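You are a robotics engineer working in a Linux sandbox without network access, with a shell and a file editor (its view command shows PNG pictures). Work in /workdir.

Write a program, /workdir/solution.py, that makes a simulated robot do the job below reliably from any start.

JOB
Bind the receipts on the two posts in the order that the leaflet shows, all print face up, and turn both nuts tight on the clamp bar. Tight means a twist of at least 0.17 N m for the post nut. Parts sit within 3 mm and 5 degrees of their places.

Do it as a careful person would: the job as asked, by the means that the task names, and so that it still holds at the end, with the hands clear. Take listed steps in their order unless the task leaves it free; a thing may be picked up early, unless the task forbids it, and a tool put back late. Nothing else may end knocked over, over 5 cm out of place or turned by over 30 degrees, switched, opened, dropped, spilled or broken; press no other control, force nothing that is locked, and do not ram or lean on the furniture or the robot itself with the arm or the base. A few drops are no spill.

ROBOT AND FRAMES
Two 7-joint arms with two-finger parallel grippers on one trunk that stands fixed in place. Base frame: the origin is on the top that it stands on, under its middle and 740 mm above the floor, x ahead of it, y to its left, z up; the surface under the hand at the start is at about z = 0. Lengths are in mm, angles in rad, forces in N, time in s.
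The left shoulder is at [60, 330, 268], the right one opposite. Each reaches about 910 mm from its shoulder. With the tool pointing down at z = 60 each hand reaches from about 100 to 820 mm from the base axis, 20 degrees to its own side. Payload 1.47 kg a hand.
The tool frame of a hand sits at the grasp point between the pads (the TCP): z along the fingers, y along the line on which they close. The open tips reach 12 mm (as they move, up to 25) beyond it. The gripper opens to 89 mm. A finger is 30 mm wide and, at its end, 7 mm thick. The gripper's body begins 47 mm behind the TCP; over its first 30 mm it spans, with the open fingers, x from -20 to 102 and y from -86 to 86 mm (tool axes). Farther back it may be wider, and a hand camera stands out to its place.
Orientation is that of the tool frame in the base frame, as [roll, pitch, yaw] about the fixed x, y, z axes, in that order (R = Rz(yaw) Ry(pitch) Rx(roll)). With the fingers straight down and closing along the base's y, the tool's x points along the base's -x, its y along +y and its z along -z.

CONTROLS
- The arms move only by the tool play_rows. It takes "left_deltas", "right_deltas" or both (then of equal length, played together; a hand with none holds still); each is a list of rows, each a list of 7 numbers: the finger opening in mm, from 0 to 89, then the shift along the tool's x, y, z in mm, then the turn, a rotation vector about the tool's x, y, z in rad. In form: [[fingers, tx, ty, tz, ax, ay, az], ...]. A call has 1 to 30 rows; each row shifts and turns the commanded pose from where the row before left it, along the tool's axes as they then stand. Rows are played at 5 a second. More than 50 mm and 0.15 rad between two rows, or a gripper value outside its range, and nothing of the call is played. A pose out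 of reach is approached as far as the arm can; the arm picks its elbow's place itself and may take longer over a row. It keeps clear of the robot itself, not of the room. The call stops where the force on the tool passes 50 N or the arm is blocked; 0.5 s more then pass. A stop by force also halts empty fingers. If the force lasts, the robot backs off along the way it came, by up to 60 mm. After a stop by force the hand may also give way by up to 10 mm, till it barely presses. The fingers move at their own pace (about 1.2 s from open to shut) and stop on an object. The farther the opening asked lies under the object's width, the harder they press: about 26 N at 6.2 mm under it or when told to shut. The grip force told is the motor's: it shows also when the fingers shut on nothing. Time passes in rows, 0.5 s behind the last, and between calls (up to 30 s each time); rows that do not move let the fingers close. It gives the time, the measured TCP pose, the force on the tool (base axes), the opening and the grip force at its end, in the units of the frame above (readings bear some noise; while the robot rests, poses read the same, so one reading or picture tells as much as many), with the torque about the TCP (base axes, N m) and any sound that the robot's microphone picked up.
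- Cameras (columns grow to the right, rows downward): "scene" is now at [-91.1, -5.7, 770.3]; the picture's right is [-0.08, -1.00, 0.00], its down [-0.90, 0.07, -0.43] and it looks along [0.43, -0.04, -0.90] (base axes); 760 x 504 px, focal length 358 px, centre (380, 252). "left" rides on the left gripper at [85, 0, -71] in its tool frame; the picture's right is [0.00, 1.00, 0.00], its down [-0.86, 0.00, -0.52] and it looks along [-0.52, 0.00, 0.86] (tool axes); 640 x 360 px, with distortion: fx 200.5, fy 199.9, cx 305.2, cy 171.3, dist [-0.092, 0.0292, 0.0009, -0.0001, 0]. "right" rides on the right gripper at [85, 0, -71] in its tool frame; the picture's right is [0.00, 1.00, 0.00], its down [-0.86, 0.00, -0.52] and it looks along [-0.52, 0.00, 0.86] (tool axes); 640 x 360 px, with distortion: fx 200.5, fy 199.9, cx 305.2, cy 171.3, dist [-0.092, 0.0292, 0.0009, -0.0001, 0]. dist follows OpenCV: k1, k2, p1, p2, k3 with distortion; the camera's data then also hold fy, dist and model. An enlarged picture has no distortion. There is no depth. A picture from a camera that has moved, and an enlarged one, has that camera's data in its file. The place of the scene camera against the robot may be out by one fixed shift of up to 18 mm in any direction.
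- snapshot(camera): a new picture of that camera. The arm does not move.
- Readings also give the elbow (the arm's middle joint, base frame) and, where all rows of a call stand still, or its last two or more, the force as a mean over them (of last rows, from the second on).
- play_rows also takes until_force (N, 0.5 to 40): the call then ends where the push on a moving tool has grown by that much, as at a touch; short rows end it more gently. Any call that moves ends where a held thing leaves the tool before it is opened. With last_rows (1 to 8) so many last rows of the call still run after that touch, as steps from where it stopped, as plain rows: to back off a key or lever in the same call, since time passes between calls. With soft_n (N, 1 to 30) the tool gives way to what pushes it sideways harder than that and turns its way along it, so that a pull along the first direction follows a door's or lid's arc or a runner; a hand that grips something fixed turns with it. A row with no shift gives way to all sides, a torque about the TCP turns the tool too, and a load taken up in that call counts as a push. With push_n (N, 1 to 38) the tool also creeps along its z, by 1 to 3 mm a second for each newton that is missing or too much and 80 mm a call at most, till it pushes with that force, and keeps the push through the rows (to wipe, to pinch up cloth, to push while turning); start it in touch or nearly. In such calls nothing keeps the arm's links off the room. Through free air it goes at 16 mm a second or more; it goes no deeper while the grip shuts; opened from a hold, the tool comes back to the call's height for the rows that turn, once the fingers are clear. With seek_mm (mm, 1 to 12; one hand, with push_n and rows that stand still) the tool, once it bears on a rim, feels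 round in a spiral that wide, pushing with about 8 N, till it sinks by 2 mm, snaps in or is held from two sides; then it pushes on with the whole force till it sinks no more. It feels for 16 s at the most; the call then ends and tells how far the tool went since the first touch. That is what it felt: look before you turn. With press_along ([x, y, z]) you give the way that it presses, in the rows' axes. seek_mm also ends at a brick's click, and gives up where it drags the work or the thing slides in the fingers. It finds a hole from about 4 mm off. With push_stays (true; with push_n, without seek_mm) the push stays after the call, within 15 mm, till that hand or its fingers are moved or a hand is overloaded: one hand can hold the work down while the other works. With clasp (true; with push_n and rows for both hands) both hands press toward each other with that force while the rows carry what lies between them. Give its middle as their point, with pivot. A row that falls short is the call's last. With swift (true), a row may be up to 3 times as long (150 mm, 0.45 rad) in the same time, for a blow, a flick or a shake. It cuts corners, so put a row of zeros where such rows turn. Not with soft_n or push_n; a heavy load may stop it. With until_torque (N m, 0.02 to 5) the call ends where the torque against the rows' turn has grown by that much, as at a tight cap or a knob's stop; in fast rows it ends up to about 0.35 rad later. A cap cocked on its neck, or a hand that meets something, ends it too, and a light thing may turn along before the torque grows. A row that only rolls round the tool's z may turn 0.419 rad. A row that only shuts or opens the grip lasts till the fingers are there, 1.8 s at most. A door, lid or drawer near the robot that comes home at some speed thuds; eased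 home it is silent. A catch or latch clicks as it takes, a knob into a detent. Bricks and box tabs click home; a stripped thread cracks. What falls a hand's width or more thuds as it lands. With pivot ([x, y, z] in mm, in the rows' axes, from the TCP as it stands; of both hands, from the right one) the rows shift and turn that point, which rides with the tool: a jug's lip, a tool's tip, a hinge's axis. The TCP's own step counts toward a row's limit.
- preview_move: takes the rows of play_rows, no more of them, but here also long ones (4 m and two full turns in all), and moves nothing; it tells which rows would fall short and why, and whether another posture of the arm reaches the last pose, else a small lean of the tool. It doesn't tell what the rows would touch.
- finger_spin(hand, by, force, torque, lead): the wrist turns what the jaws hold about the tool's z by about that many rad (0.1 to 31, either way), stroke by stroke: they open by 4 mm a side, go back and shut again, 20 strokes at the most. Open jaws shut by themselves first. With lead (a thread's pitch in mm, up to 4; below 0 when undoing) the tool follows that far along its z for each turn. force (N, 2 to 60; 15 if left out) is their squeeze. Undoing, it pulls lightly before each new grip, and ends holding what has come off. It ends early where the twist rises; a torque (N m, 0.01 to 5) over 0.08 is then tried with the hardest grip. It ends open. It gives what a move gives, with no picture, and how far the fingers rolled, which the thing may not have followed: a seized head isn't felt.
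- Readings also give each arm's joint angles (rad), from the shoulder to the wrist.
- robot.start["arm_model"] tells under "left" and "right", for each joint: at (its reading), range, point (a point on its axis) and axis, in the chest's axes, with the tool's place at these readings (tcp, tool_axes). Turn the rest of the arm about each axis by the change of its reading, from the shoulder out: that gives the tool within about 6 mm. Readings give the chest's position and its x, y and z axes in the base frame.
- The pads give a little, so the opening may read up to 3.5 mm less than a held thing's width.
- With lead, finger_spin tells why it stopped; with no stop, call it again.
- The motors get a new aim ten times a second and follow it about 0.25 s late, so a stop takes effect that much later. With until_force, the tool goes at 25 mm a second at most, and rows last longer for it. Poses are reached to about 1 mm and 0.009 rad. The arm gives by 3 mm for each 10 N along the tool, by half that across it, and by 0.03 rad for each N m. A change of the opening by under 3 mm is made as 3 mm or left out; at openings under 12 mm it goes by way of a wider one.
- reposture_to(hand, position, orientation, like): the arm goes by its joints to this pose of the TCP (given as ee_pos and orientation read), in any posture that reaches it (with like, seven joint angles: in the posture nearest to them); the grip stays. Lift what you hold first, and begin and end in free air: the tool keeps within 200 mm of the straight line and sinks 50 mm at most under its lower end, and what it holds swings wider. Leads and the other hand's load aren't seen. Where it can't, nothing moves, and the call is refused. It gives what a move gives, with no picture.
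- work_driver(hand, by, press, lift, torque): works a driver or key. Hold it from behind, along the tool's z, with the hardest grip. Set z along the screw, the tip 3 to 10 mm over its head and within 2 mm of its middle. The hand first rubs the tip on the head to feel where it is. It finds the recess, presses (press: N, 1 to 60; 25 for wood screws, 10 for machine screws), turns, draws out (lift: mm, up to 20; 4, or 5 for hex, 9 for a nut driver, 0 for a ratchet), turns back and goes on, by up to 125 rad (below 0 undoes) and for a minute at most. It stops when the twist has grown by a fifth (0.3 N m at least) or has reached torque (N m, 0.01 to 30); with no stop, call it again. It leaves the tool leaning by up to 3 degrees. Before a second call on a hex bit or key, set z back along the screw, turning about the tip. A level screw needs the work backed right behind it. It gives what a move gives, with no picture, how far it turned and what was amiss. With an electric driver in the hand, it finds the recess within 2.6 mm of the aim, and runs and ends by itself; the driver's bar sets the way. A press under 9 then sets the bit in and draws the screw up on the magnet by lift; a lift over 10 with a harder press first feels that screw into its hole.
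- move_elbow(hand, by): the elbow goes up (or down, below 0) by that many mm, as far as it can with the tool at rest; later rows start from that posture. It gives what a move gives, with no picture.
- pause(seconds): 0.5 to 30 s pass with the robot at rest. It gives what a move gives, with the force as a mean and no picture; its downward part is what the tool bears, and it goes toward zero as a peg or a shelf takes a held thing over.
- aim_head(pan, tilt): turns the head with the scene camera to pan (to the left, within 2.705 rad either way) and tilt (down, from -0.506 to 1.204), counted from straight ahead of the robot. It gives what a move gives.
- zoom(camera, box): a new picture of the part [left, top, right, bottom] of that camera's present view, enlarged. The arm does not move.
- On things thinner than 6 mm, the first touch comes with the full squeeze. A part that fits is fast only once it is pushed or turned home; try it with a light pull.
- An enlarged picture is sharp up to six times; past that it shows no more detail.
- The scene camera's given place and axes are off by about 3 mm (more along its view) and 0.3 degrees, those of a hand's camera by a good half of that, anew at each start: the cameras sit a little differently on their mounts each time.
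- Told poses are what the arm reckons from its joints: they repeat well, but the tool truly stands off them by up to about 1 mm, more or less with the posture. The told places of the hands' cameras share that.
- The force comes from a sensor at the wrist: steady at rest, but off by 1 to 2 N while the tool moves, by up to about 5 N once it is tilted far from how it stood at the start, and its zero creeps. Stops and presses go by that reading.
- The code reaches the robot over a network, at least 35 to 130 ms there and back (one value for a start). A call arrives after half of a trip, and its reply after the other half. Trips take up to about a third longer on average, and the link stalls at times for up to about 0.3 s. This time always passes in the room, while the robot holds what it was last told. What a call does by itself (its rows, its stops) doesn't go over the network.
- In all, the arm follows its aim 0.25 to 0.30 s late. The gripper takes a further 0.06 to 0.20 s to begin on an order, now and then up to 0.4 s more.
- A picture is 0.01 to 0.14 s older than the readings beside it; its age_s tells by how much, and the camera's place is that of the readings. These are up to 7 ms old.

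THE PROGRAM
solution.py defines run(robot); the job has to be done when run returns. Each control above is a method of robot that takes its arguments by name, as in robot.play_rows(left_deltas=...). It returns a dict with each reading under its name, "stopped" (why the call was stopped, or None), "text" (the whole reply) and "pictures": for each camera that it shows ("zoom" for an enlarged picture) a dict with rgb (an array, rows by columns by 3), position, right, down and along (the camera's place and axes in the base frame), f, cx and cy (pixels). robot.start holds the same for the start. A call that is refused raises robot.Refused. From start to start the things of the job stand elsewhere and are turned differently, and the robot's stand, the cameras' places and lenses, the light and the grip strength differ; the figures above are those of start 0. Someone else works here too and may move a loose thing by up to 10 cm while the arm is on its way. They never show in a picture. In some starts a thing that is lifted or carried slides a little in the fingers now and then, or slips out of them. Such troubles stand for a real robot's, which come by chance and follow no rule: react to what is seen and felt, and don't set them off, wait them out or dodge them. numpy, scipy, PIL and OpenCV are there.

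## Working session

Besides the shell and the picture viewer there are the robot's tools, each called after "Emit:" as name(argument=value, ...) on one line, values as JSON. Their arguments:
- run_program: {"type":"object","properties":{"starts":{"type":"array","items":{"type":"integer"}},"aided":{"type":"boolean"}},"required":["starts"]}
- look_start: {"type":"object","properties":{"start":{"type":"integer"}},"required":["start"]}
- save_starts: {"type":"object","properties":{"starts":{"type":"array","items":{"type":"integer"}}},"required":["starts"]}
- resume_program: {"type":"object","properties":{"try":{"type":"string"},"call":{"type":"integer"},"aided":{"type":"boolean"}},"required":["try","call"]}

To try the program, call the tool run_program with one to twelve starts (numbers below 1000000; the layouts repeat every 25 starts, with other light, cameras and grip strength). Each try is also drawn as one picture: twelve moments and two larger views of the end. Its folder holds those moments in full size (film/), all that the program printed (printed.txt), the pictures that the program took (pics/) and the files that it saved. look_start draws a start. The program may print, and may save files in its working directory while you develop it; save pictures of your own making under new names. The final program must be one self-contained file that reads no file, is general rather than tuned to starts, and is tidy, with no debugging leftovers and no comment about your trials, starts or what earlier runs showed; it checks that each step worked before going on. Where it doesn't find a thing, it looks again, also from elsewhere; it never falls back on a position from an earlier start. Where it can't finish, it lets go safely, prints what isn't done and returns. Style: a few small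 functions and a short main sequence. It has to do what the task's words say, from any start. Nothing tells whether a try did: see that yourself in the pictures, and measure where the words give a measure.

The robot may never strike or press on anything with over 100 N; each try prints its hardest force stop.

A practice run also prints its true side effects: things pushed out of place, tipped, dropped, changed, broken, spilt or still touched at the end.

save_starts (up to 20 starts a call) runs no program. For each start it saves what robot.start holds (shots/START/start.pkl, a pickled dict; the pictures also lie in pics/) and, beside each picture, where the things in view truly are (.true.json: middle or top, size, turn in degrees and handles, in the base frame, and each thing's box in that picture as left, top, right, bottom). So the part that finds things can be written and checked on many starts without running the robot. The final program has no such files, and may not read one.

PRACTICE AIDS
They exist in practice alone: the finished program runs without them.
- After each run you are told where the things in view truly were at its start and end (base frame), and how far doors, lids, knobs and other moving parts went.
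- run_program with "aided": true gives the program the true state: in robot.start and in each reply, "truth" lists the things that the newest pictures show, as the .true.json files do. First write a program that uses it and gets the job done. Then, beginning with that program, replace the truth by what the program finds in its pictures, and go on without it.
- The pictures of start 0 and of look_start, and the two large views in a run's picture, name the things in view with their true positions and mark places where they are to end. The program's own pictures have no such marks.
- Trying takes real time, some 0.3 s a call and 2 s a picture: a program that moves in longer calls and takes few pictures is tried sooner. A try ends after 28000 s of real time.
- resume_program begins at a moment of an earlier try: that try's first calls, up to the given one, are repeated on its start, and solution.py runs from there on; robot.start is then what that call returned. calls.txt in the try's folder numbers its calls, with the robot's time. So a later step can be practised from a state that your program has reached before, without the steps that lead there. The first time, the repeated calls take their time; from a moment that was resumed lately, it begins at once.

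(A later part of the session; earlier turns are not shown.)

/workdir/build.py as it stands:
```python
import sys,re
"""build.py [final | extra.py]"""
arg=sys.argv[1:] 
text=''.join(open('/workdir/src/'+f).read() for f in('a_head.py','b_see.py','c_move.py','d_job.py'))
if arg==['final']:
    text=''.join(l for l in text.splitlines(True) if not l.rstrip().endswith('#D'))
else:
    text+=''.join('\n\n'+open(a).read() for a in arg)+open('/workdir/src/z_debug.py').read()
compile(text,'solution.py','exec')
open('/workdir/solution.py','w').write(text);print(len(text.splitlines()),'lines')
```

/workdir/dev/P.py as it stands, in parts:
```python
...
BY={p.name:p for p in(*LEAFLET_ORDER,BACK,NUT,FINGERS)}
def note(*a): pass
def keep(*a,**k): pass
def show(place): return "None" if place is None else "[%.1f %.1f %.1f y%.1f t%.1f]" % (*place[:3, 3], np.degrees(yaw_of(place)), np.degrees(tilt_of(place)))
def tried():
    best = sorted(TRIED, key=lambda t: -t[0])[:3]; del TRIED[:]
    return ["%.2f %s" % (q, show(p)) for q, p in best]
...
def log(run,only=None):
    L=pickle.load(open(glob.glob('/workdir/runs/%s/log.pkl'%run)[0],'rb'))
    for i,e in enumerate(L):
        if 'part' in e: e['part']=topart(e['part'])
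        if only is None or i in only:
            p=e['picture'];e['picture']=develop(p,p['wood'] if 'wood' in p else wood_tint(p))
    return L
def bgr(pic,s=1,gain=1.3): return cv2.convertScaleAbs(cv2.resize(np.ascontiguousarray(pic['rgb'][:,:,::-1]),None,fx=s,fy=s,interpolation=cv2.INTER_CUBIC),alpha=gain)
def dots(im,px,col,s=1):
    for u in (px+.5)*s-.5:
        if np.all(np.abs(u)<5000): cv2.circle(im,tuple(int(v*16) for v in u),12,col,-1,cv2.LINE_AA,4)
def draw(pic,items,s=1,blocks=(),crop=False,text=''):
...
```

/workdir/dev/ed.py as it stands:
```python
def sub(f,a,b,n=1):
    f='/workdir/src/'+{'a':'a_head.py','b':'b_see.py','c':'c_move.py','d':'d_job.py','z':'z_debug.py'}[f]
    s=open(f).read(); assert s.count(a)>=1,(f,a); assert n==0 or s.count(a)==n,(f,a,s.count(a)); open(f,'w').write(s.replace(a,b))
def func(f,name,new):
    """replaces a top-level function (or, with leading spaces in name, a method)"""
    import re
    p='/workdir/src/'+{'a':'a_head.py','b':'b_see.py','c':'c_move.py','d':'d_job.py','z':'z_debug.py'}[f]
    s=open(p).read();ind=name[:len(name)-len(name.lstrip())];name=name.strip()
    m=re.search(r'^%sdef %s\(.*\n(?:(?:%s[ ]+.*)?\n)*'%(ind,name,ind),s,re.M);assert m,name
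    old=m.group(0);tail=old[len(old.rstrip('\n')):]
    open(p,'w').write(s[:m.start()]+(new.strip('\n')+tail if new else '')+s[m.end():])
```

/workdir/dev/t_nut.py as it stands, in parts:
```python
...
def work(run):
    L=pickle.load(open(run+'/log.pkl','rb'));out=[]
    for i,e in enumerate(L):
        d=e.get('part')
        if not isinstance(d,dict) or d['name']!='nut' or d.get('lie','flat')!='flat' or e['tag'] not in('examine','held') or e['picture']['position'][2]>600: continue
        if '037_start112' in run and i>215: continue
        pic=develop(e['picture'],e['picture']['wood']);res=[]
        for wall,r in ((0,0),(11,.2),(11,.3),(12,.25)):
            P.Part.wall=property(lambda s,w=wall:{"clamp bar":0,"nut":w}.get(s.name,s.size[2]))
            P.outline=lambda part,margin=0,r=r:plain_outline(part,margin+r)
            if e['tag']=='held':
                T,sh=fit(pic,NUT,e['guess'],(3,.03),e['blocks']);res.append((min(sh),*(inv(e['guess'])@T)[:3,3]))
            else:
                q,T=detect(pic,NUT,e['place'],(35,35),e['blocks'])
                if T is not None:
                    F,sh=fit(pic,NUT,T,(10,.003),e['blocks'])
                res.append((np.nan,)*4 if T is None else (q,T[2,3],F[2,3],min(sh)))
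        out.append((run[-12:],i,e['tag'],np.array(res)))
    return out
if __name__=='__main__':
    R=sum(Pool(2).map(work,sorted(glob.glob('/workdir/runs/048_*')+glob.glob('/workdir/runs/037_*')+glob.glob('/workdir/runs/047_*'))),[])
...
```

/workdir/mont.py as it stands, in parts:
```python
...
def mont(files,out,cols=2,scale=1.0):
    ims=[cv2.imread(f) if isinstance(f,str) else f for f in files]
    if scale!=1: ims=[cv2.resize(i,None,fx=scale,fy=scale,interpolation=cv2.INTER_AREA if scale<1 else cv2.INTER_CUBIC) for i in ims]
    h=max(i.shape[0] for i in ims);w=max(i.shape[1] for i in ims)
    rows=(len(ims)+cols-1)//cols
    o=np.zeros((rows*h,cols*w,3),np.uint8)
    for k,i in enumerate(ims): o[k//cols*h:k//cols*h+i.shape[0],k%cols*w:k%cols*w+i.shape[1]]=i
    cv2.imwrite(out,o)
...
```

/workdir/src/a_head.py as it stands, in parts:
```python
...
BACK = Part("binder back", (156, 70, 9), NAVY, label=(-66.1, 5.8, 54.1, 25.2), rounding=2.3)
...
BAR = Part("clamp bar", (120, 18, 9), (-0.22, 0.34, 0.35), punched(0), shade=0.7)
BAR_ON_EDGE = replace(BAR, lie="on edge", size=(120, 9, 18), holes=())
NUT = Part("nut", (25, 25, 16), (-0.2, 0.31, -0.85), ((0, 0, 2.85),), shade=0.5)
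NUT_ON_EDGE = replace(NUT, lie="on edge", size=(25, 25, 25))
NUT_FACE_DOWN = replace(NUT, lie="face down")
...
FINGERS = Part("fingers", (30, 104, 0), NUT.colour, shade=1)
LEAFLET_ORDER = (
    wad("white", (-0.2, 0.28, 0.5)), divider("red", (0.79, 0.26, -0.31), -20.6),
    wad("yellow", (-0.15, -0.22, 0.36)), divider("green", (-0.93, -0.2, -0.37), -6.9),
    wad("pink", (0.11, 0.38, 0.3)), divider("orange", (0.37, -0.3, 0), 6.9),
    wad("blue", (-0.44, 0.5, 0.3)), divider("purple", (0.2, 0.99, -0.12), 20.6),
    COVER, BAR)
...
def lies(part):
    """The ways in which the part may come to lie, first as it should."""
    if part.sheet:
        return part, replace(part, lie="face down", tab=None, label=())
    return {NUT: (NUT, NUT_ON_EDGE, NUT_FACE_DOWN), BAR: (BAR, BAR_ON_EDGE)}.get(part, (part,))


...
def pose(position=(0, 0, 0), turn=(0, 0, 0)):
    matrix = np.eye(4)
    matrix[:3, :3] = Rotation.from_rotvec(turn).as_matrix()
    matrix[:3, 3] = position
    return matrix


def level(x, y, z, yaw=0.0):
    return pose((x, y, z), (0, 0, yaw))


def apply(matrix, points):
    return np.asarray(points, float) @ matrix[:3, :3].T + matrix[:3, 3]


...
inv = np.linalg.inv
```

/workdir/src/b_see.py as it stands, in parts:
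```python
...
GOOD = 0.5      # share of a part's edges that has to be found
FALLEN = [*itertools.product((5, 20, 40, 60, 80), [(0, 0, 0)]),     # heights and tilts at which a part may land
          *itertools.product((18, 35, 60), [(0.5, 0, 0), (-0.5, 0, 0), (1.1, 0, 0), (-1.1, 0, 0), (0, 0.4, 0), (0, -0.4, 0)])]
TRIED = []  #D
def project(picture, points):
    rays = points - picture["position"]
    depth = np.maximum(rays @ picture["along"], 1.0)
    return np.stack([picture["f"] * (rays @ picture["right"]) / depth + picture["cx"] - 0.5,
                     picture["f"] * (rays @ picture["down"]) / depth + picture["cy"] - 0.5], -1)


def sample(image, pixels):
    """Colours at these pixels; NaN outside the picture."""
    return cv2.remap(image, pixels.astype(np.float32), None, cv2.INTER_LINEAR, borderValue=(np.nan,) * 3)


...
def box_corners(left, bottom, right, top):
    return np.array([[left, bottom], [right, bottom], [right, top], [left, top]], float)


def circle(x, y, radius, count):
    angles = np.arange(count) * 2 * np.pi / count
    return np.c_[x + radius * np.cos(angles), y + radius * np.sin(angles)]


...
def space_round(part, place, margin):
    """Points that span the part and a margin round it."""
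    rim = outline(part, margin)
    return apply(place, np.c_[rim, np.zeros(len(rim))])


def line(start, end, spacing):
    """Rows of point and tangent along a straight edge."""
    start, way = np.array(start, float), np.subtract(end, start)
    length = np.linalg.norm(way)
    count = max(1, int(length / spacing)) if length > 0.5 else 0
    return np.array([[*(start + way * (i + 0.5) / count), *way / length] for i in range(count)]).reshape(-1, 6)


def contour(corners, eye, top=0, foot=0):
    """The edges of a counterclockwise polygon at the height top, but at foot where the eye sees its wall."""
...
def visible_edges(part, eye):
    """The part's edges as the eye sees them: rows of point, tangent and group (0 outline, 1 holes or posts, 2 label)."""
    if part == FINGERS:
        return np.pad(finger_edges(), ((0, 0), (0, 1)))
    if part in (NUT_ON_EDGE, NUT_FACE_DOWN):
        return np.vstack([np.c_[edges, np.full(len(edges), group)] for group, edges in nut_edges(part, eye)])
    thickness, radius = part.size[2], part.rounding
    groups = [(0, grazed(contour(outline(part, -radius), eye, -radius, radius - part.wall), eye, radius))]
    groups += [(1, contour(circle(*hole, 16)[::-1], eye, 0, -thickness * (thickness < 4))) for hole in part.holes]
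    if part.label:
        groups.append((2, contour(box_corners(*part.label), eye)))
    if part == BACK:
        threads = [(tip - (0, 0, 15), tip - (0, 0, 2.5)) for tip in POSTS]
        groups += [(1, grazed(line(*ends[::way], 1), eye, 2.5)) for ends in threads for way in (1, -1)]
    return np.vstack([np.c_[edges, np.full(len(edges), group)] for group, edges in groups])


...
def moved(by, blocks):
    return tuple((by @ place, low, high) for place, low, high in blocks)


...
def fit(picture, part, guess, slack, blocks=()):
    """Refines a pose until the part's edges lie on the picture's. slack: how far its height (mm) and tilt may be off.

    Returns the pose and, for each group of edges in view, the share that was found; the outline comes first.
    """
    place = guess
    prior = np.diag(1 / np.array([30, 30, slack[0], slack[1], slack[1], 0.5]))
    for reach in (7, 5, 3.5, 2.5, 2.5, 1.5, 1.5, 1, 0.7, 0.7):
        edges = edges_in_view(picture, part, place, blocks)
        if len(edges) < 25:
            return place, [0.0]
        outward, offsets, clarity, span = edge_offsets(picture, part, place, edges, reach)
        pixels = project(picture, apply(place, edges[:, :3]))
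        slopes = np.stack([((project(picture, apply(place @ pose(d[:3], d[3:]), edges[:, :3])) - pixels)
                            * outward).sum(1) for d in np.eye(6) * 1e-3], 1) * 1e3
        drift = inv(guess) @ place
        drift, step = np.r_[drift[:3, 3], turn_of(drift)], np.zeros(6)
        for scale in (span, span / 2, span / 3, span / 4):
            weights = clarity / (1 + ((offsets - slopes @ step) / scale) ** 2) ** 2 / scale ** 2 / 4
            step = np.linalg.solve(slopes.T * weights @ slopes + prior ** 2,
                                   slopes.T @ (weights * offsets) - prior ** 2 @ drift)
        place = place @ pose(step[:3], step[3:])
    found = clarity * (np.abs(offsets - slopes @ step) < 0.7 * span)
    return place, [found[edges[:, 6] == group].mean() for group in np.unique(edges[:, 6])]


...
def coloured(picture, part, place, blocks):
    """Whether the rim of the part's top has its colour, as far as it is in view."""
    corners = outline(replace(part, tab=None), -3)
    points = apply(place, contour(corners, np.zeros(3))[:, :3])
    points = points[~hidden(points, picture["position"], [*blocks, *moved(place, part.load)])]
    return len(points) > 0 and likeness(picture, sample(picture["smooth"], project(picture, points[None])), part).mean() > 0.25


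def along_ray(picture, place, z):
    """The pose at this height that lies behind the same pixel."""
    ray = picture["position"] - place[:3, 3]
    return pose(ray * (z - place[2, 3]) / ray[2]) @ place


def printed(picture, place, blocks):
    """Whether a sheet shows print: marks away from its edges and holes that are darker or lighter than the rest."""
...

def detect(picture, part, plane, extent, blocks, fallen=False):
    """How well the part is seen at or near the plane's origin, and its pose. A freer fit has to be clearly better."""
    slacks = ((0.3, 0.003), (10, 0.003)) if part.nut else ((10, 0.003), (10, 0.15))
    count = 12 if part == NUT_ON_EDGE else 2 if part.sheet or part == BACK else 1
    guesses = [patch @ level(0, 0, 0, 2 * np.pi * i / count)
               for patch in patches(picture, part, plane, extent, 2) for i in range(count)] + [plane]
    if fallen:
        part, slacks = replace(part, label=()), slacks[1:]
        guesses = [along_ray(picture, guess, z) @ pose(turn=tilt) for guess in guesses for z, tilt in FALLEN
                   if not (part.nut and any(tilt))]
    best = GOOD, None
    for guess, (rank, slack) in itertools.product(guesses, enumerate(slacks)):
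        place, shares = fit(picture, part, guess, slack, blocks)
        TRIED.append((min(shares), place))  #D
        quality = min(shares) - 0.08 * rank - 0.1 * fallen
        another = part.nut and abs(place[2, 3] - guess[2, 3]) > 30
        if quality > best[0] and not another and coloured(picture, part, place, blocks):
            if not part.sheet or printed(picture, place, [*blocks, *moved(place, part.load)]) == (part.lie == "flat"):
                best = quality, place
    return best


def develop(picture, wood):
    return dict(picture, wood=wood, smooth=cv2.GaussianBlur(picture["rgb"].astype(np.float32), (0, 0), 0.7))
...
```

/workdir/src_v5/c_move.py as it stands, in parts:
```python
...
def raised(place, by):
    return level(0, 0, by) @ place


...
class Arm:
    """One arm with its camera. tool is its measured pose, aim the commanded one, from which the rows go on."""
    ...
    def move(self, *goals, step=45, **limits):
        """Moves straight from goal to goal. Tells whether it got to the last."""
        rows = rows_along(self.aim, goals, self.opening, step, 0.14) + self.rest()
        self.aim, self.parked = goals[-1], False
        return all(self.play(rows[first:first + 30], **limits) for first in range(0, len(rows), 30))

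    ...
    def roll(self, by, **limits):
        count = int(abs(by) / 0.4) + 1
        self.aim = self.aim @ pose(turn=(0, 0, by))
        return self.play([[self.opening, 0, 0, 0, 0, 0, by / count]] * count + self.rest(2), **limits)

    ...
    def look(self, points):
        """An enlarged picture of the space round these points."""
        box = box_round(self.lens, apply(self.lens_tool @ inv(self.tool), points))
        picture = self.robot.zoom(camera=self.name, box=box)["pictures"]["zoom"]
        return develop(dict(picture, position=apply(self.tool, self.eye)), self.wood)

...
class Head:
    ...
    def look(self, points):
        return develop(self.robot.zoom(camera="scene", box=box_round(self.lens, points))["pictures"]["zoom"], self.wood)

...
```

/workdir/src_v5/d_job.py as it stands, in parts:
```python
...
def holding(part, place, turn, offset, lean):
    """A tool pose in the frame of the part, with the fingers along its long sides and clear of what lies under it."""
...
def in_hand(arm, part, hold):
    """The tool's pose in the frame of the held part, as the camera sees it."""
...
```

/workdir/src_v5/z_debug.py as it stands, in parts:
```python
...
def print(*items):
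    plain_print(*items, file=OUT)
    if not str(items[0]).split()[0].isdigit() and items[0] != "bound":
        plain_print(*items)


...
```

```bash
cd /workdir; grep calibrate runs/048_start139/notes.txt; cat > dev/x16.py <<'E'
def run(robot):
    robot.start = dict(robot.start, pictures={n: robot.snapshot(camera=n)["pictures"][n] for n in ("right",)})
    arm = Arm(robot, "right")
    arm.eye = np.array(EYE)
    arm.wood = np.array([0.18, -0.31, 4.45])
    arm.opening = 48
    part = LEAFLET_ORDER[3]
    hold = level(0, 0, 0) @ holding(part, level(0, 0, 13), 0, 0, 0)
    hold = in_hand(arm, part, hold)
    start = arm.tool
    place = start @ inv(hold)
    note("place", place)
    for dx, dy, z in ((0, 0, 90.5), (0, -1.2, 90.5), (0, -20, 90.5), (0, -30, 95), (-35, 0, 92)):
        goal = level(dx, dy, z - place[2, 3]) @ start
        arm.move(raised(arm.aim, 8), raised(goal, 8), goal, step=5)
        now = arm.tool @ inv(hold)
        keep("x", arm.look(space_round(part, now, 30)), part=part, place=now, tool=arm.tool)
        for x in (40, -40):
            keep("x", arm.look(apply(now, [(x + a, 15.5 - dy * (dy < -5) + b, -2) for a in (-12, 12) for b in (-12, 12)]) - (dx, 0, 0)), part=part, place=now, tool=arm.tool)
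E
echo "EYE=$(grep 'calibrate right' runs/048_start139/notes.txt | sed 's/.*\[ *\(.*\)\].*/\1/' | awk '{print "("$1","$2","$3")"}')" >> dev/x16.py; tail -1 dev/x16.py; python build.py dev/x16.py
```

```text
   1 #3 calibrate right 1.00 [ 81.78   1.92 -69.45] 0
   1 #4 calibrate left 1.00 [ 83.09  -1.11 -70.43] 1
EYE=(81.78,1.92,-69.45)
1459 lines
```

Emit:
resume_program(try="048_start139", call=195)

```text
start 139: the program ran to its end; ended at 292 s after 22 calls; force stops 0; side effects: rb divider1 is still touched; picture: runs/049_start139/film.png
truly, at the start (base frame, mm): binder back middle [234.0, -293.0, 44.0], turned 168.0 degrees; receipt wad middle [384.0, -5.0, 6.0], turned 94.0 degrees; tab divider middle [289.0, -472.0, 13.0], turned -105.0 degrees; receipt wad middle [239.0, 0.0, 6.0], turned -91.0 degrees; tab divider middle [454.0, -516.0, 13.0], turned -105.0 degrees; receipt wad middle [474.0, -54.0, 6.0], turned -95.0 degrees; tab divider middle [207.0, -450.0, 13.0], turned -105.0 degrees; receipt wad middle [1.0, -139.0, 6.0], turned -72.0 degrees; tab divider middle [372.0, -494.0, 13.0], turned -105.0 degrees; binder cover middle [262.0, 2.0, 14.0], turned 47.0 degrees; clamp bar middle [378.0, -185.0, 5.0], turned -114.0 degrees; post nut middle [353.0, -315.0, 8.0], turned -2.0 degrees; post nut middle [263.0, -203.0, 8.0], turned -30.0 degrees; divider rest middle [333.0, -477.0, 6.0], turned -105.0 degrees; leaflet middle [628.0, -286.0, 133.0], turned -89.0 degrees; cover rest middle [475.0, -240.0, 6.0], turned -90.0 degrees
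truly, at the end (base frame, mm): binder back middle [374.0, 120.0, 44.0], turned 0.0 degrees; receipt wad middle [368.0, 120.0, 15.0], turned 0.0 degrees; tab divider middle [374.0, 121.0, 22.0], turned 0.0 degrees; receipt wad middle [367.0, 121.0, 29.0], turned 0.0 degrees; tab divider middle [340.0, 123.0, 91.0], turned -1.0 degrees; receipt wad middle [474.0, -54.0, 6.0], turned -95.0 degrees; tab divider middle [208.0, -451.0, 13.0], turned -105.0 degrees; receipt wad middle [1.0, -139.0, 6.0], turned -72.0 degrees; tab divider middle [372.0, -495.0, 13.0], turned -105.0 degrees; binder cover middle [148.0, -117.0, 2.0], turned -69.0 degrees; clamp bar middle [378.0, -185.0, 5.0], turned -114.0 degrees; post nut middle [353.0, -315.0, 8.0], turned -2.0 degrees; post nut middle [263.0, -203.0, 8.0], turned -30.0 degrees; thumb nut middle [230.0, 135.0, 8.0], turned -90.0 degrees; thumb nut middle [230.0, 195.0, 8.0], turned -90.0 degrees; roll hood middle [415.0, 240.0, 25.0], turned -90.0 degrees
end: robot time 291, calls 22, cpu 0
```

```bash
cd /workdir; cat runs/049_start139/notes.txt | head; cat > dev/t.py <<'E'
from P import *
L=log(sys.argv[1]);ims=[]
for e in L:
    if e['tag']=='x':
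        im=bgr(e['picture']);s=300/im.shape[0];ims.append(cv2.resize(im,None,fx=s,fy=s,interpolation=cv2.INTER_AREA)[:, :540]);print(int(e['picture']['f']),e['picture']['rgb'].shape,end=' ')
mont(ims,'view/a.png',3)
E
python dev/t.py 049_start139
```

```text
   0 #2 in hand [0.97 1.  ] [0.3 0.2 1.2 y-0.0 t0.3] 0
   0 #2 place [367.5 122.9 102.0 y-0.6 t0.2]
end: robot time 291, calls 22, cpu 0
217 (358, 640, 3) 1176 (358, 640, 3) 1824 (358, 640, 3) 217 (358, 640, 3) 1176 (358, 640, 3) 1824 (358, 640, 3) 217 (358, 640, 3) 1176 (358, 640, 3) 1793 (358, 640, 3) 217 (358, 640, 3) 1167 (358, 640, 3) 1735 (358, 640, 3) 217 (358, 640, 3) 836 (358, 640, 3) 1585 (358, 640, 3) 
```

View /workdir/view/a.png

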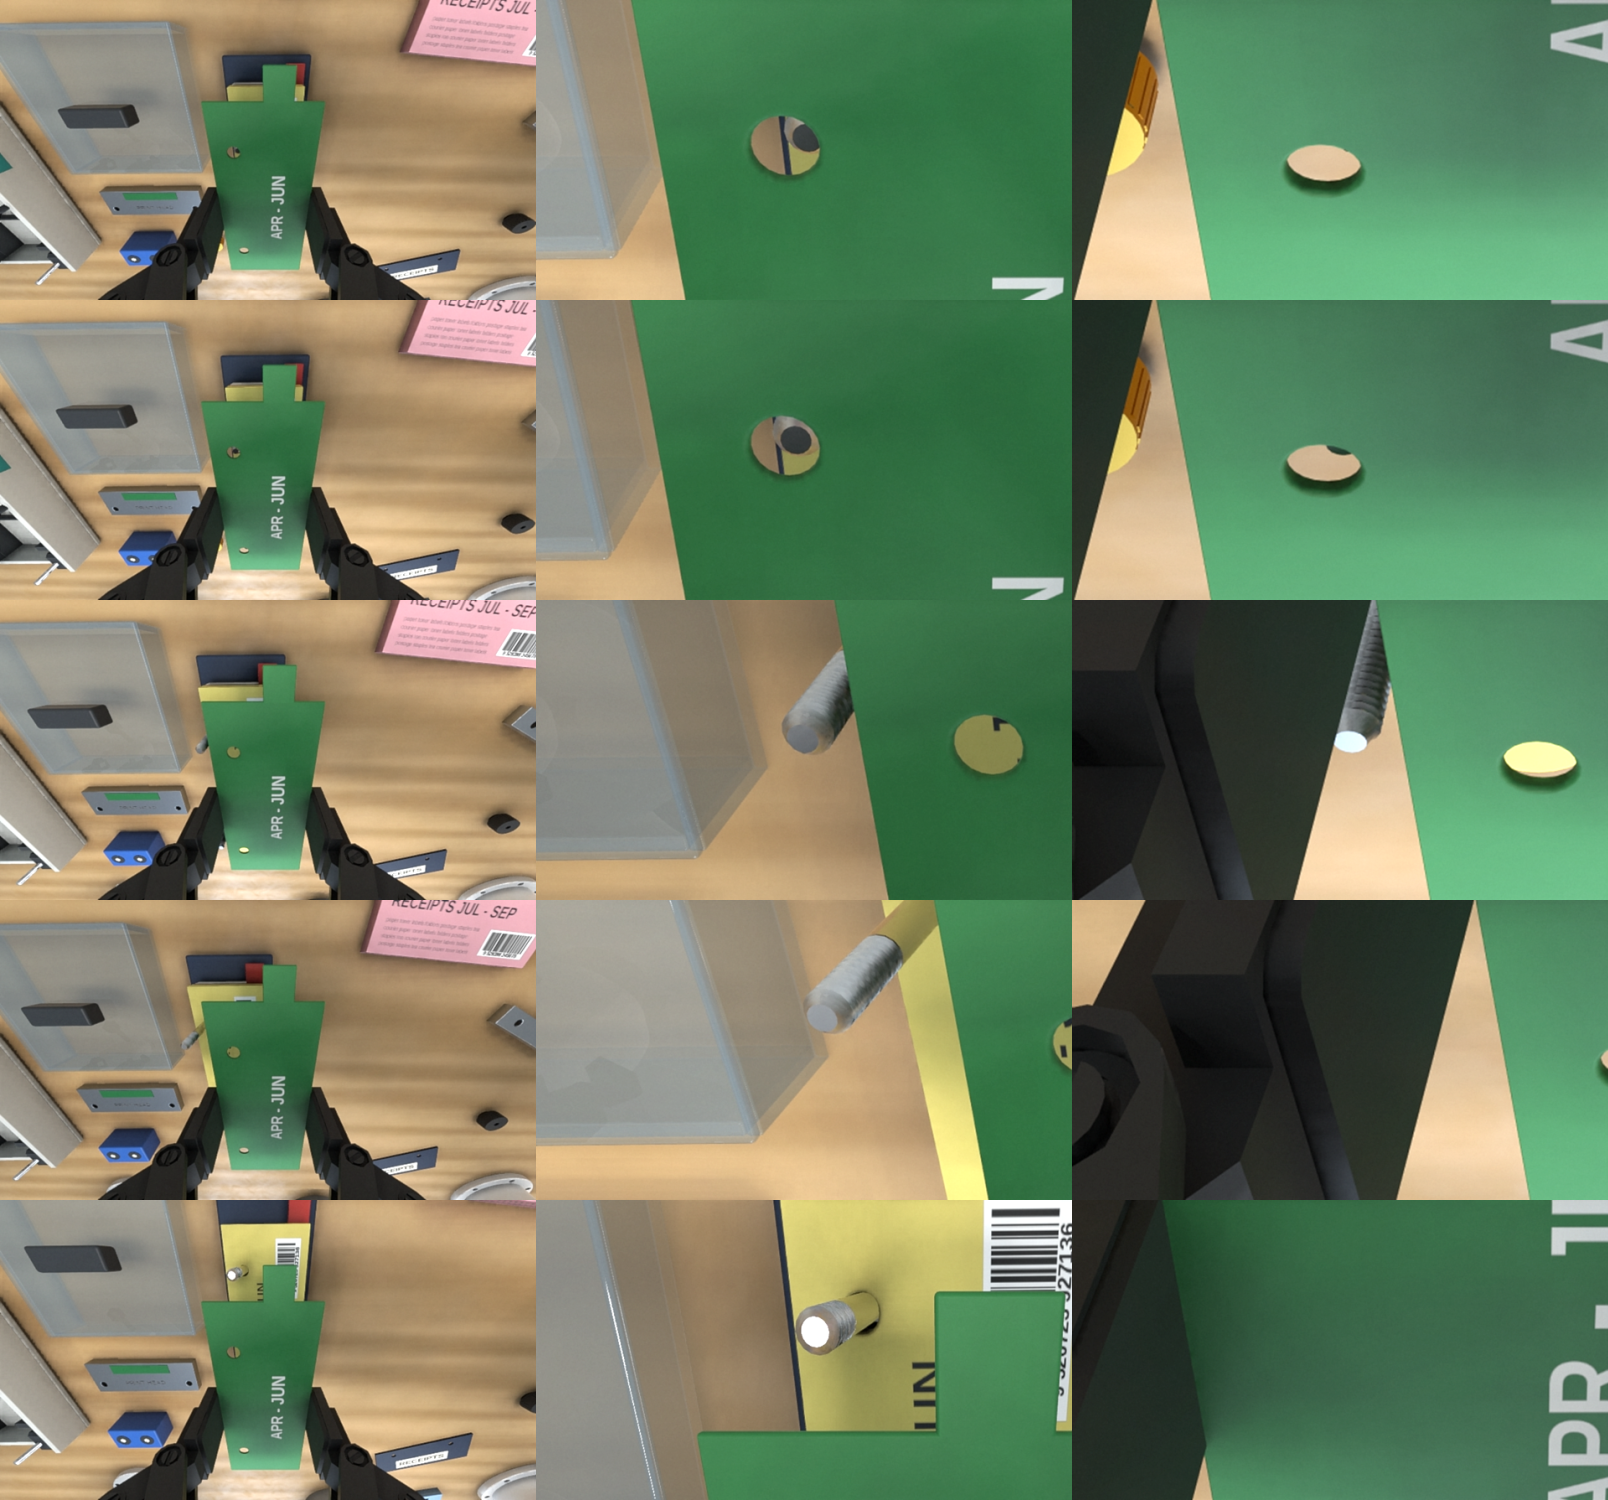

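```bash
cd /workdir; cat > dev/t.py <<'E'
from P import *
L=[e for e in log('049_start139') if e['tag']=='x'];ims=[]
for i,(u,v) in {7:(320,165),8:(333,169),10:(342,141),13:(333,157)}.items():
    p=L[i]['picture'];ray=p['along']+p['right']*(u+.5-p['cx'])/p['f']+p['down']*(v+.5-p['cy'])/p['f']
    T=level(*(p['position']+ray*(87-p['position'][2])/ray[2]));print(show(T))
    s=4;im=bgr(p,s)
    for r,z in((1.25,0),(2.5,-2.2)):
        dots(im,project(p,apply(T,np.c_[circle(0,0,r,16),np.full(16,z)])),(0,0,255),s)
    ims.append(im[max(0,(v-80)*s):(v+40)*s,(u-50)*s:(u+60)*s])
mont(ims,'view/a.png',4)
E
python dev/t.py
```

```text
[407.6 136.3 87.0 y0.0 t0.0]
[326.5 136.5 87.0 y0.0 t0.0]
[407.6 136.5 87.0 y0.0 t0.0]
[408.1 136.1 87.0 y0.0 t0.0]
```

View /workdir/view/a.png

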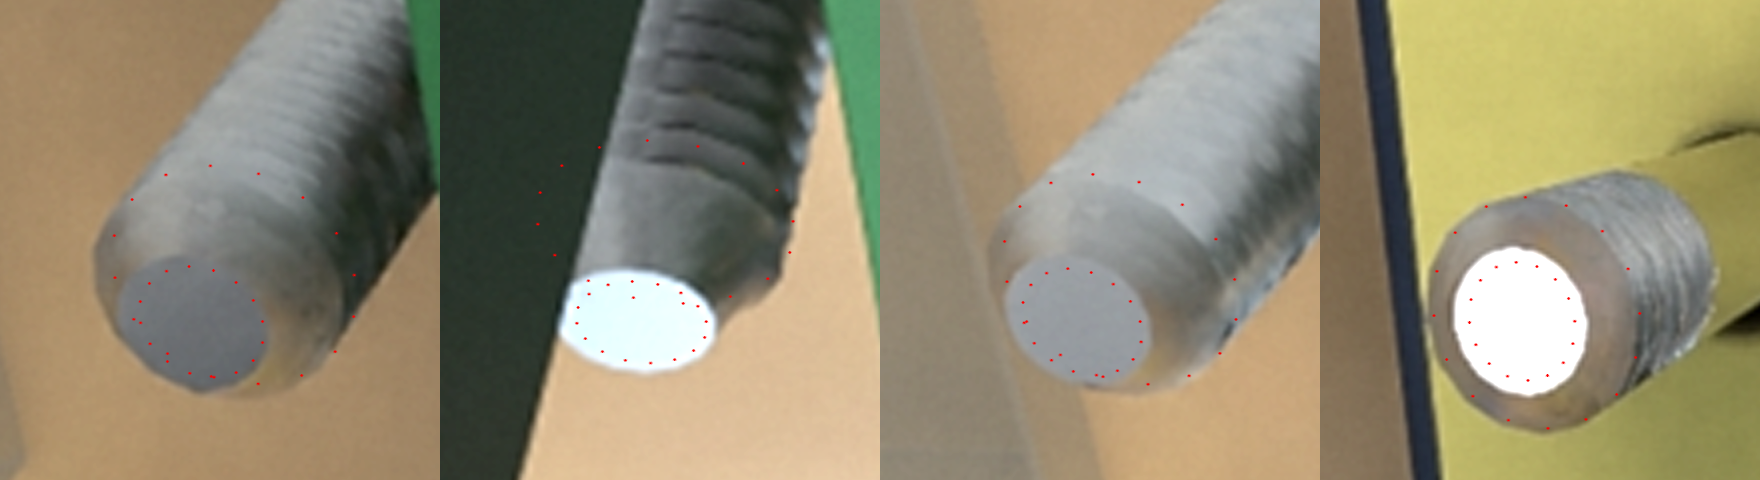

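```bash
cd /workdir; cat > dev/e.py <<'E'
from ed import *
# side holes of the bar on edge
sub('b','''    if part.label:
        groups.append((2, contour(box_corners(*part.label), eye)))
''','''    if part.label:
        groups.append((2, contour(box_corners(*part.label), eye)))
    if part == BAR_ON_EDGE and abs(eye[1]) > 0.3 * np.linalg.norm(eye):
        flank = pose((0, np.copysign(4.5, eye[1]), -9), (np.pi / 2, 0, 0))
        rims = [apply(flank, np.c_[circle(*hole, 16), np.zeros(16)]) for hole in BAR.holes]
        groups += [(1, line(*ends, 2)) for rim in rims for ends in zip(rim, np.roll(rim, 1, 0))]
''')
# one clear hole or post is enough
sub('b','''    Returns the pose and, for each group of edges in view, the share that was found; the outline comes first.
''','''    Returns the pose and, for each group of edges in view, the share that was found; the outline comes first.
    Of two holes or posts, the clearer one counts.
''')
sub('b','''    return place, [found[edges[:, 6] == group].mean() for group in np.unique(edges[:, 6])]
''','''    groups, ends = edges[:, 6], np.where((edges[:, 6] == 1) & (not part.nut), edges[:, 0] > 0, 0)
    shares = [[found[(groups == group) & (ends == end)] for end in (0, 1)] for group in np.unique(groups)]
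    return place, [max(each.sum() / max(len(each), 8) for each in share) for share in shares]


def best_shift(picture, place, edges):
    """The shift, in the plane of this pose, at which a small figure of edges lies best on the picture's, and how well."""
    shifts = np.stack(np.meshgrid(*[np.arange(-5, 5, 0.07)] * 2, 0), -1).reshape(-1, 1, 3)
    pixels = project(picture, apply(place, edges[:, :3] + shifts))
    along = np.subtract(*(project(picture, apply(place, edges[:, :3] + way * edges[:, 3:6])) for way in (0.12, -0.12)))
    outward = along[:, ::-1] * (-1, 1) / np.linalg.norm(along, axis=1, keepdims=True) * np.linalg.norm(along, axis=1).max() / 2
    change = np.linalg.norm(sample(picture["smooth"], pixels + outward) - sample(picture["smooth"], pixels - outward), axis=2)
    scores = np.nan_to_num(change / (change + 12)).mean(1)
    return shifts[scores.argmax(), 0], scores.max()
''')
func('b','detect','''
def detect(picture, part, plane, extent, blocks, fallen=False):
    """How well the part is seen at or near the plane's origin, and its pose. A freer fit has to be clearly better."""
    slacks = ((0.3, 0.003), (10, 0.003)) if part.nut else ((10, 0.003), (10, 0.15))
    turns = 12 if part == NUT_ON_EDGE else 2 if part.sheet or part == BACK else 1
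    shifts = [(0, 0)] + list(circle(0, 0, 4.5, 4)) * (part == NUT)
    guesses = [patch @ level(*shift, 0, 2 * np.pi * i / turns)
               for patch in patches(picture, part, plane, extent, 2) for i in range(turns) for shift in shifts] + [plane]
    if fallen:
        part, slacks = replace(part, label=()), slacks[1:]
        guesses = [along_ray(picture, guess, z) @ pose(turn=tilt) for guess in guesses for z, tilt in FALLEN
                   if not any(tilt) or part.sheet or part == BAR]
    best = GOOD + 0.2 * (part in (BAR_ON_EDGE, NUT_ON_EDGE, NUT_FACE_DOWN)), None     # plain shapes are easily mistaken
    for guess, (rank, slack) in itertools.product(guesses, enumerate(slacks)):
        place, shares = fit(picture, part, guess, slack, blocks)
        TRIED.append((min(shares), place))  #D
        quality = min(shares) - 0.08 * rank - 0.1 * fallen
        another = part.nut and abs(place[2, 3] - guess[2, 3]) > 30
        if quality > best[0] and not another and coloured(picture, part, place, blocks):
            if not part.sheet or printed(picture, place, [*blocks, *moved(place, part.load)]) == (part.lie == "flat"):
                best = quality, place
    return (GOOD, None) if best[1] is None else best
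''')
E
(cd dev && python e.py); cat > dev/t.py <<'E'
from P import *
def redo(run,idx,opts=None,fallen=None):
    L=log(run,idx)
    for i in idx:
        e=L[i];part=e['part'];t=time.time()
        base=BY[part.name];R=[]
        for p in (opts or [part]):
            plane=along_ray(e['picture'],e['place'],e['place'][2,3]+p.size[2]-(opts or [part])[0].size[2])
            for f in range(1+bool(e.get('fallen') if fallen is None else fallen)):
                q,T=detect(e['picture'],p,plane,(e['extent'],)*2,e['blocks'],f);R.append('%s/%d %.2f %s'%(p.lie,f,q,show(T) if T is not None else tried()[:1]));del TRIED[:]
        print(run,i,part.name,'was',show(e['found']),'|',' | '.join(R),'%.1fs'%(time.time()-t))
if __name__=='__main__':
    redo('037_start112',[184],[NUT],0);redo('048_start107',[201],[NUT],0);redo('048_start117',[198],[NUT],0);redo('048_start137',[185,153,159,160,172],lies(NUT),0);redo('048_start110',[121],[NUT],0)
    redo('048_start124',[173,174,182,183,185,193,194],lies(BAR))
    redo('048_start139',[49],None,1)
    L=log('048_start124',[157]);e=L[157]
    for p in lies(BAR): print([show(x) for x in patches(e['picture'],p,e['place'],e['extent'],9)])
    L=log('048_start143',[0,1])
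    for e in L[:2]:
        print(show(e['place']))
E
python dev/t.py; head -3 runs/048_start143/notes.txt
```

```text
037_start112 184 nut was [153.0 -328.4 16.0 y-0.9 t0.0] | flat/0 0.88 [153.1 -328.4 16.0 y0.3 t0.0] 0.4s
048_start107 201 nut was [354.2 103.9 16.1 y-1.0 t0.0] | flat/0 0.97 [354.2 103.7 16.0 y-0.2 t0.0] 0.3s
048_start117 198 nut was [160.0 25.2 91.9 y-0.3 t0.0] | flat/0 0.50 ['0.19 [172.0 18.3 83.4 y-0.2 t0.0]'] 0.7s
048_start137 185 nut was [311.3 15.1 91.5 y-0.3 t0.0] | flat/0 0.73 [311.1 14.7 90.7 y-0.2 t0.0] | on edge/0 0.50 ['0.44 [309.1 13.5 91.3 y-55.5 t0.0]'] | face down/0 0.50 ['0.29 [311.2 15.0 91.4 y-5.5 t0.0]'] 1.7s
048_start137 153 nut was [322.1 5.6 25.0 y72.9 t0.0] | flat/0 0.50 ['0.47 [340.8 2.2 19.4 y-0.2 t0.0]'] | on edge/0 0.50 ['0.57 [322.1 5.6 25.0 y73.0 t0.0]'] | face down/0 0.50 ['0.36 [342.3 2.4 16.0 y-4.4 t0.0]'] 2.5s
048_start137 159 nut was [4.0 -53.6 25.0 y-97.6 t0.0] | flat/0 0.50 ['0.28 [3.5 -54.6 17.5 y-0.1 t0.0]'] | on edge/0 0.50 ['0.58 [3.7 -53.7 25.0 y-98.1 t0.0]'] | face down/0 0.50 ['0.28 [3.9 -54.7 16.0 y1.0 t0.0]'] 2.1s
048_start137 160 nut was [-3.7 -47.4 20.3 y-74.6 t0.0] | flat/0 0.50 ['0.21 [-32.5 -46.6 11.8 y-97.5 t0.0]'] | on edge/0 0.50 ['0.61 [-3.6 -47.3 20.3 y-74.6 t0.0]'] | face down/0 0.50 ['0.22 [4.3 -37.6 18.9 y-100.4 t0.0]'] 2.8s
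048_start137 172 nut was [1.3 -48.9 3.2 y90.1 t0.0] | flat/0 0.50 ['0.27 [3.1 -52.6 16.0 y0.1 t0.0]'] | on edge/0 0.50 ['0.49 [3.1 -48.1 25.0 y89.7 t0.0]'] | face down/0 0.50 ['0.28 [0.9 -55.0 16.0 y-1.3 t0.0]'] 2.3s
048_start110 121 nut was [102.9 -216.9 21.5 y-1.0 t0.0] | flat/0 1.00 [103.1 -217.6 16.0 y-0.9 t0.0] 0.4s
048_start124 173 clamp bar was [-60.3 -135.6 15.9 y-89.5 t0.0] | flat/0 0.50 ['0.05 [-73.9 -141.5 9.9 y-89.5 t0.0]'] | on edge/0 0.50 ['0.09 [-63.2 -140.2 16.9 y-83.1 t0.0]'] 0.5s
048_start124 174 clamp bar was [-75.5 -171.8 16.9 y-90.1 t0.0] | flat/0 0.50 ['0.10 [-84.9 -101.1 8.0 y-90.1 t0.0]'] | on edge/0 0.50 ['0.20 [-78.9 -170.5 14.1 y-92.5 t0.0]'] 0.5s
048_start124 182 clamp bar was [369.0 227.9 36.3 y93.1 t51.6] | flat/0 0.50 ['0.19 [307.7 251.5 7.2 y89.9 t0.0]'] | flat/1 0.50 ['0.46 [281.9 228.1 57.8 y87.3 t6.5]'] | on edge/0 0.50 ['0.20 [387.1 240.6 17.8 y91.1 t6.2]'] | on edge/1 0.50 ['0.36 [276.4 223.7 59.4 y91.6 t5.6]'] 3.8s
048_start124 183 clamp bar was [289.8 256.7 26.0 y89.6 t0.0] | flat/0 0.50 ['0.29 [296.0 259.1 7.3 y89.4 t2.4]'] | flat/1 0.50 ['0.83 [410.0 308.8 19.1 y-178.6 t55.0]'] | on edge/0 0.50 ['0.66 [289.8 256.6 25.8 y89.5 t2.0]'] | on edge/1 0.50 ['0.63 [289.7 256.5 26.3 y89.6 t1.7]'] 3.5s
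048_start124 185 clamp bar was [357.3 239.9 42.6 y91.2 t58.6] | flat/0 0.50 ['0.44 [295.6 256.9 27.5 y89.7 t0.0]'] | flat/1 0.51 [352.4 239.1 55.1 y90.9 t62.9] | on edge/0 0.50 ['0.55 [291.0 239.1 30.0 y89.7 t1.5]'] | on edge/1 0.50 ['0.58 [291.0 242.3 23.9 y89.7 t0.6]'] 3.8s
048_start124 193 clamp bar was [298.9 158.2 37.4 y91.4 t56.7] | flat/0 0.50 ['0.44 [319.5 161.9 15.9 y93.1 t8.7]'] | flat/1 0.50 ['0.46 [315.0 160.1 24.3 y91.1 t6.2]'] | on edge/0 0.50 ['0.18 [313.7 137.2 17.7 y90.0 t1.1]'] | on edge/1 0.50 ['0.30 [288.9 136.9 63.9 y91.5 t3.8]'] 3.8s
048_start124 194 clamp bar was [298.4 153.2 20.0 y90.2 t61.9] | flat/0 0.50 ['0.30 [315.4 160.1 5.0 y89.8 t0.0]'] | flat/1 0.70 [298.3 160.7 20.0 y90.2 t61.9] | on edge/0 0.50 ['0.39 [300.7 185.1 24.6 y89.7 t5.2]'] | on edge/1 0.50 ['0.55 [299.8 159.3 26.0 y88.7 t5.8]'] 3.9s
048_start139 49 green divider was None | flat/0 0.50 ['0.45 [365.4 130.1 40.8 y-8.0 t5.8]'] | flat/1 0.57 [384.1 109.2 81.1 y2.0 t20.0] 5.5s
['[310.0 250.0 9.0 y88.0 t0.0]', '[490.0 244.0 9.0 y-88.0 t0.0]', '[440.0 296.0 9.0 y0.0 t0.0]', '[530.0 -692.0 9.0 y0.0 t0.0]', '[530.0 -652.0 9.0 y0.0 t0.0]', '[462.0 436.0 9.0 y88.0 t0.0]', '[-50.0 486.0 9.0 y8.0 t0.0]', '[328.0 490.0 9.0 y0.0 t0.0]', '[426.0 -692.0 9.0 y0.0 t0.0]']
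['[418.0 -386.0 9.0 y4.0 t0.0]', '[392.0 -388.0 9.0 y4.0 t0.0]', '[444.0 -384.0 9.0 y4.0 t0.0]', '[444.0 300.0 9.0 y0.0 t0.0]', '[530.0 -696.0 9.0 y0.0 t0.0]', '[498.0 246.0 9.0 y-88.0 t0.0]', '[306.0 250.0 9.0 y88.0 t0.0]', '[530.0 -652.0 9.0 y0.0 t0.0]', '[-52.0 494.0 9.0 y8.0 t0.0]']
[422.0 -417.7 289.9 y-174.6 t0.1]
[317.8 37.0 371.9 y179.6 t0.0]
   1 #3 calibrate right 0.64 [ 85.3   10.91 -73.72] 0
   1 #4 calibrate left 0.99 [ 84.77   1.37 -71.31] 1
  15 #9 survey binder back 2
```

```bash
cd /workdir; cat > dev/t2.py <<'E'
from P import *
L=log('048_start139',[49]);e=L[49];del TRIED[:];detect(e['picture'],e['part'],e['place'],(35,35),e['blocks']);q,T=max(TRIED,key=lambda t:t[0])
ims=[draw(e['picture'],[(e['part'],T,1)],1,e['blocks'])]
e=log('048_start143',[0])[0];tool=e['place']
pic=e['picture'];ims.append(draw(pic,[(FINGERS,e['place'],1)],1))
# the told pose
g=np.eye(4);g[:3,:3]=tool[:3,:3];g[:3,3]=pic['position']-tool[:3,:3]@np.array([85,0,-71.])
for d in [(0,0,0),(3,0,0),(-3,0,0),(0,3,0),(0,-3,0)]:
    T,(q,)=fit(pic,FINGERS,g@pose(d),(10,.002));print(d,q,apply(inv(T),pic['position']))
ims.append(draw(pic,[(FINGERS,g,1)],1))
mont(ims,'view/a.png',3)
E
python dev/t2.py; grep -h calibrate runs/04[0-8]*/notes.txt | awk '{print $5}' | sort | tr '\n' ' '
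```

```text
(0, 0, 0) 0.97816455 [ 86.38  -0.16 -69.09]
(3, 0, 0) 0.5218925 [ 83.07   3.12 -68.92]
(-3, 0, 0) 0.97816455 [ 86.38  -0.16 -69.09]
(0, 3, 0) 0.28634167 [ 84.09  -8.68 -69.69]
(0, -3, 0) 0.9781444 [ 86.38  -0.16 -69.09]
0.64 0.94 0.96 0.97 0.97 0.97 0.98 0.98 0.98 0.98 0.98 0.99 0.99 0.99 0.99 0.99 0.99 0.99 0.99 0.99 0.99 0.99 0.99 0.99 1.00 1.00 1.00 1.00 1.00 1.00 1.00 1.00 1.00 1.00 
```

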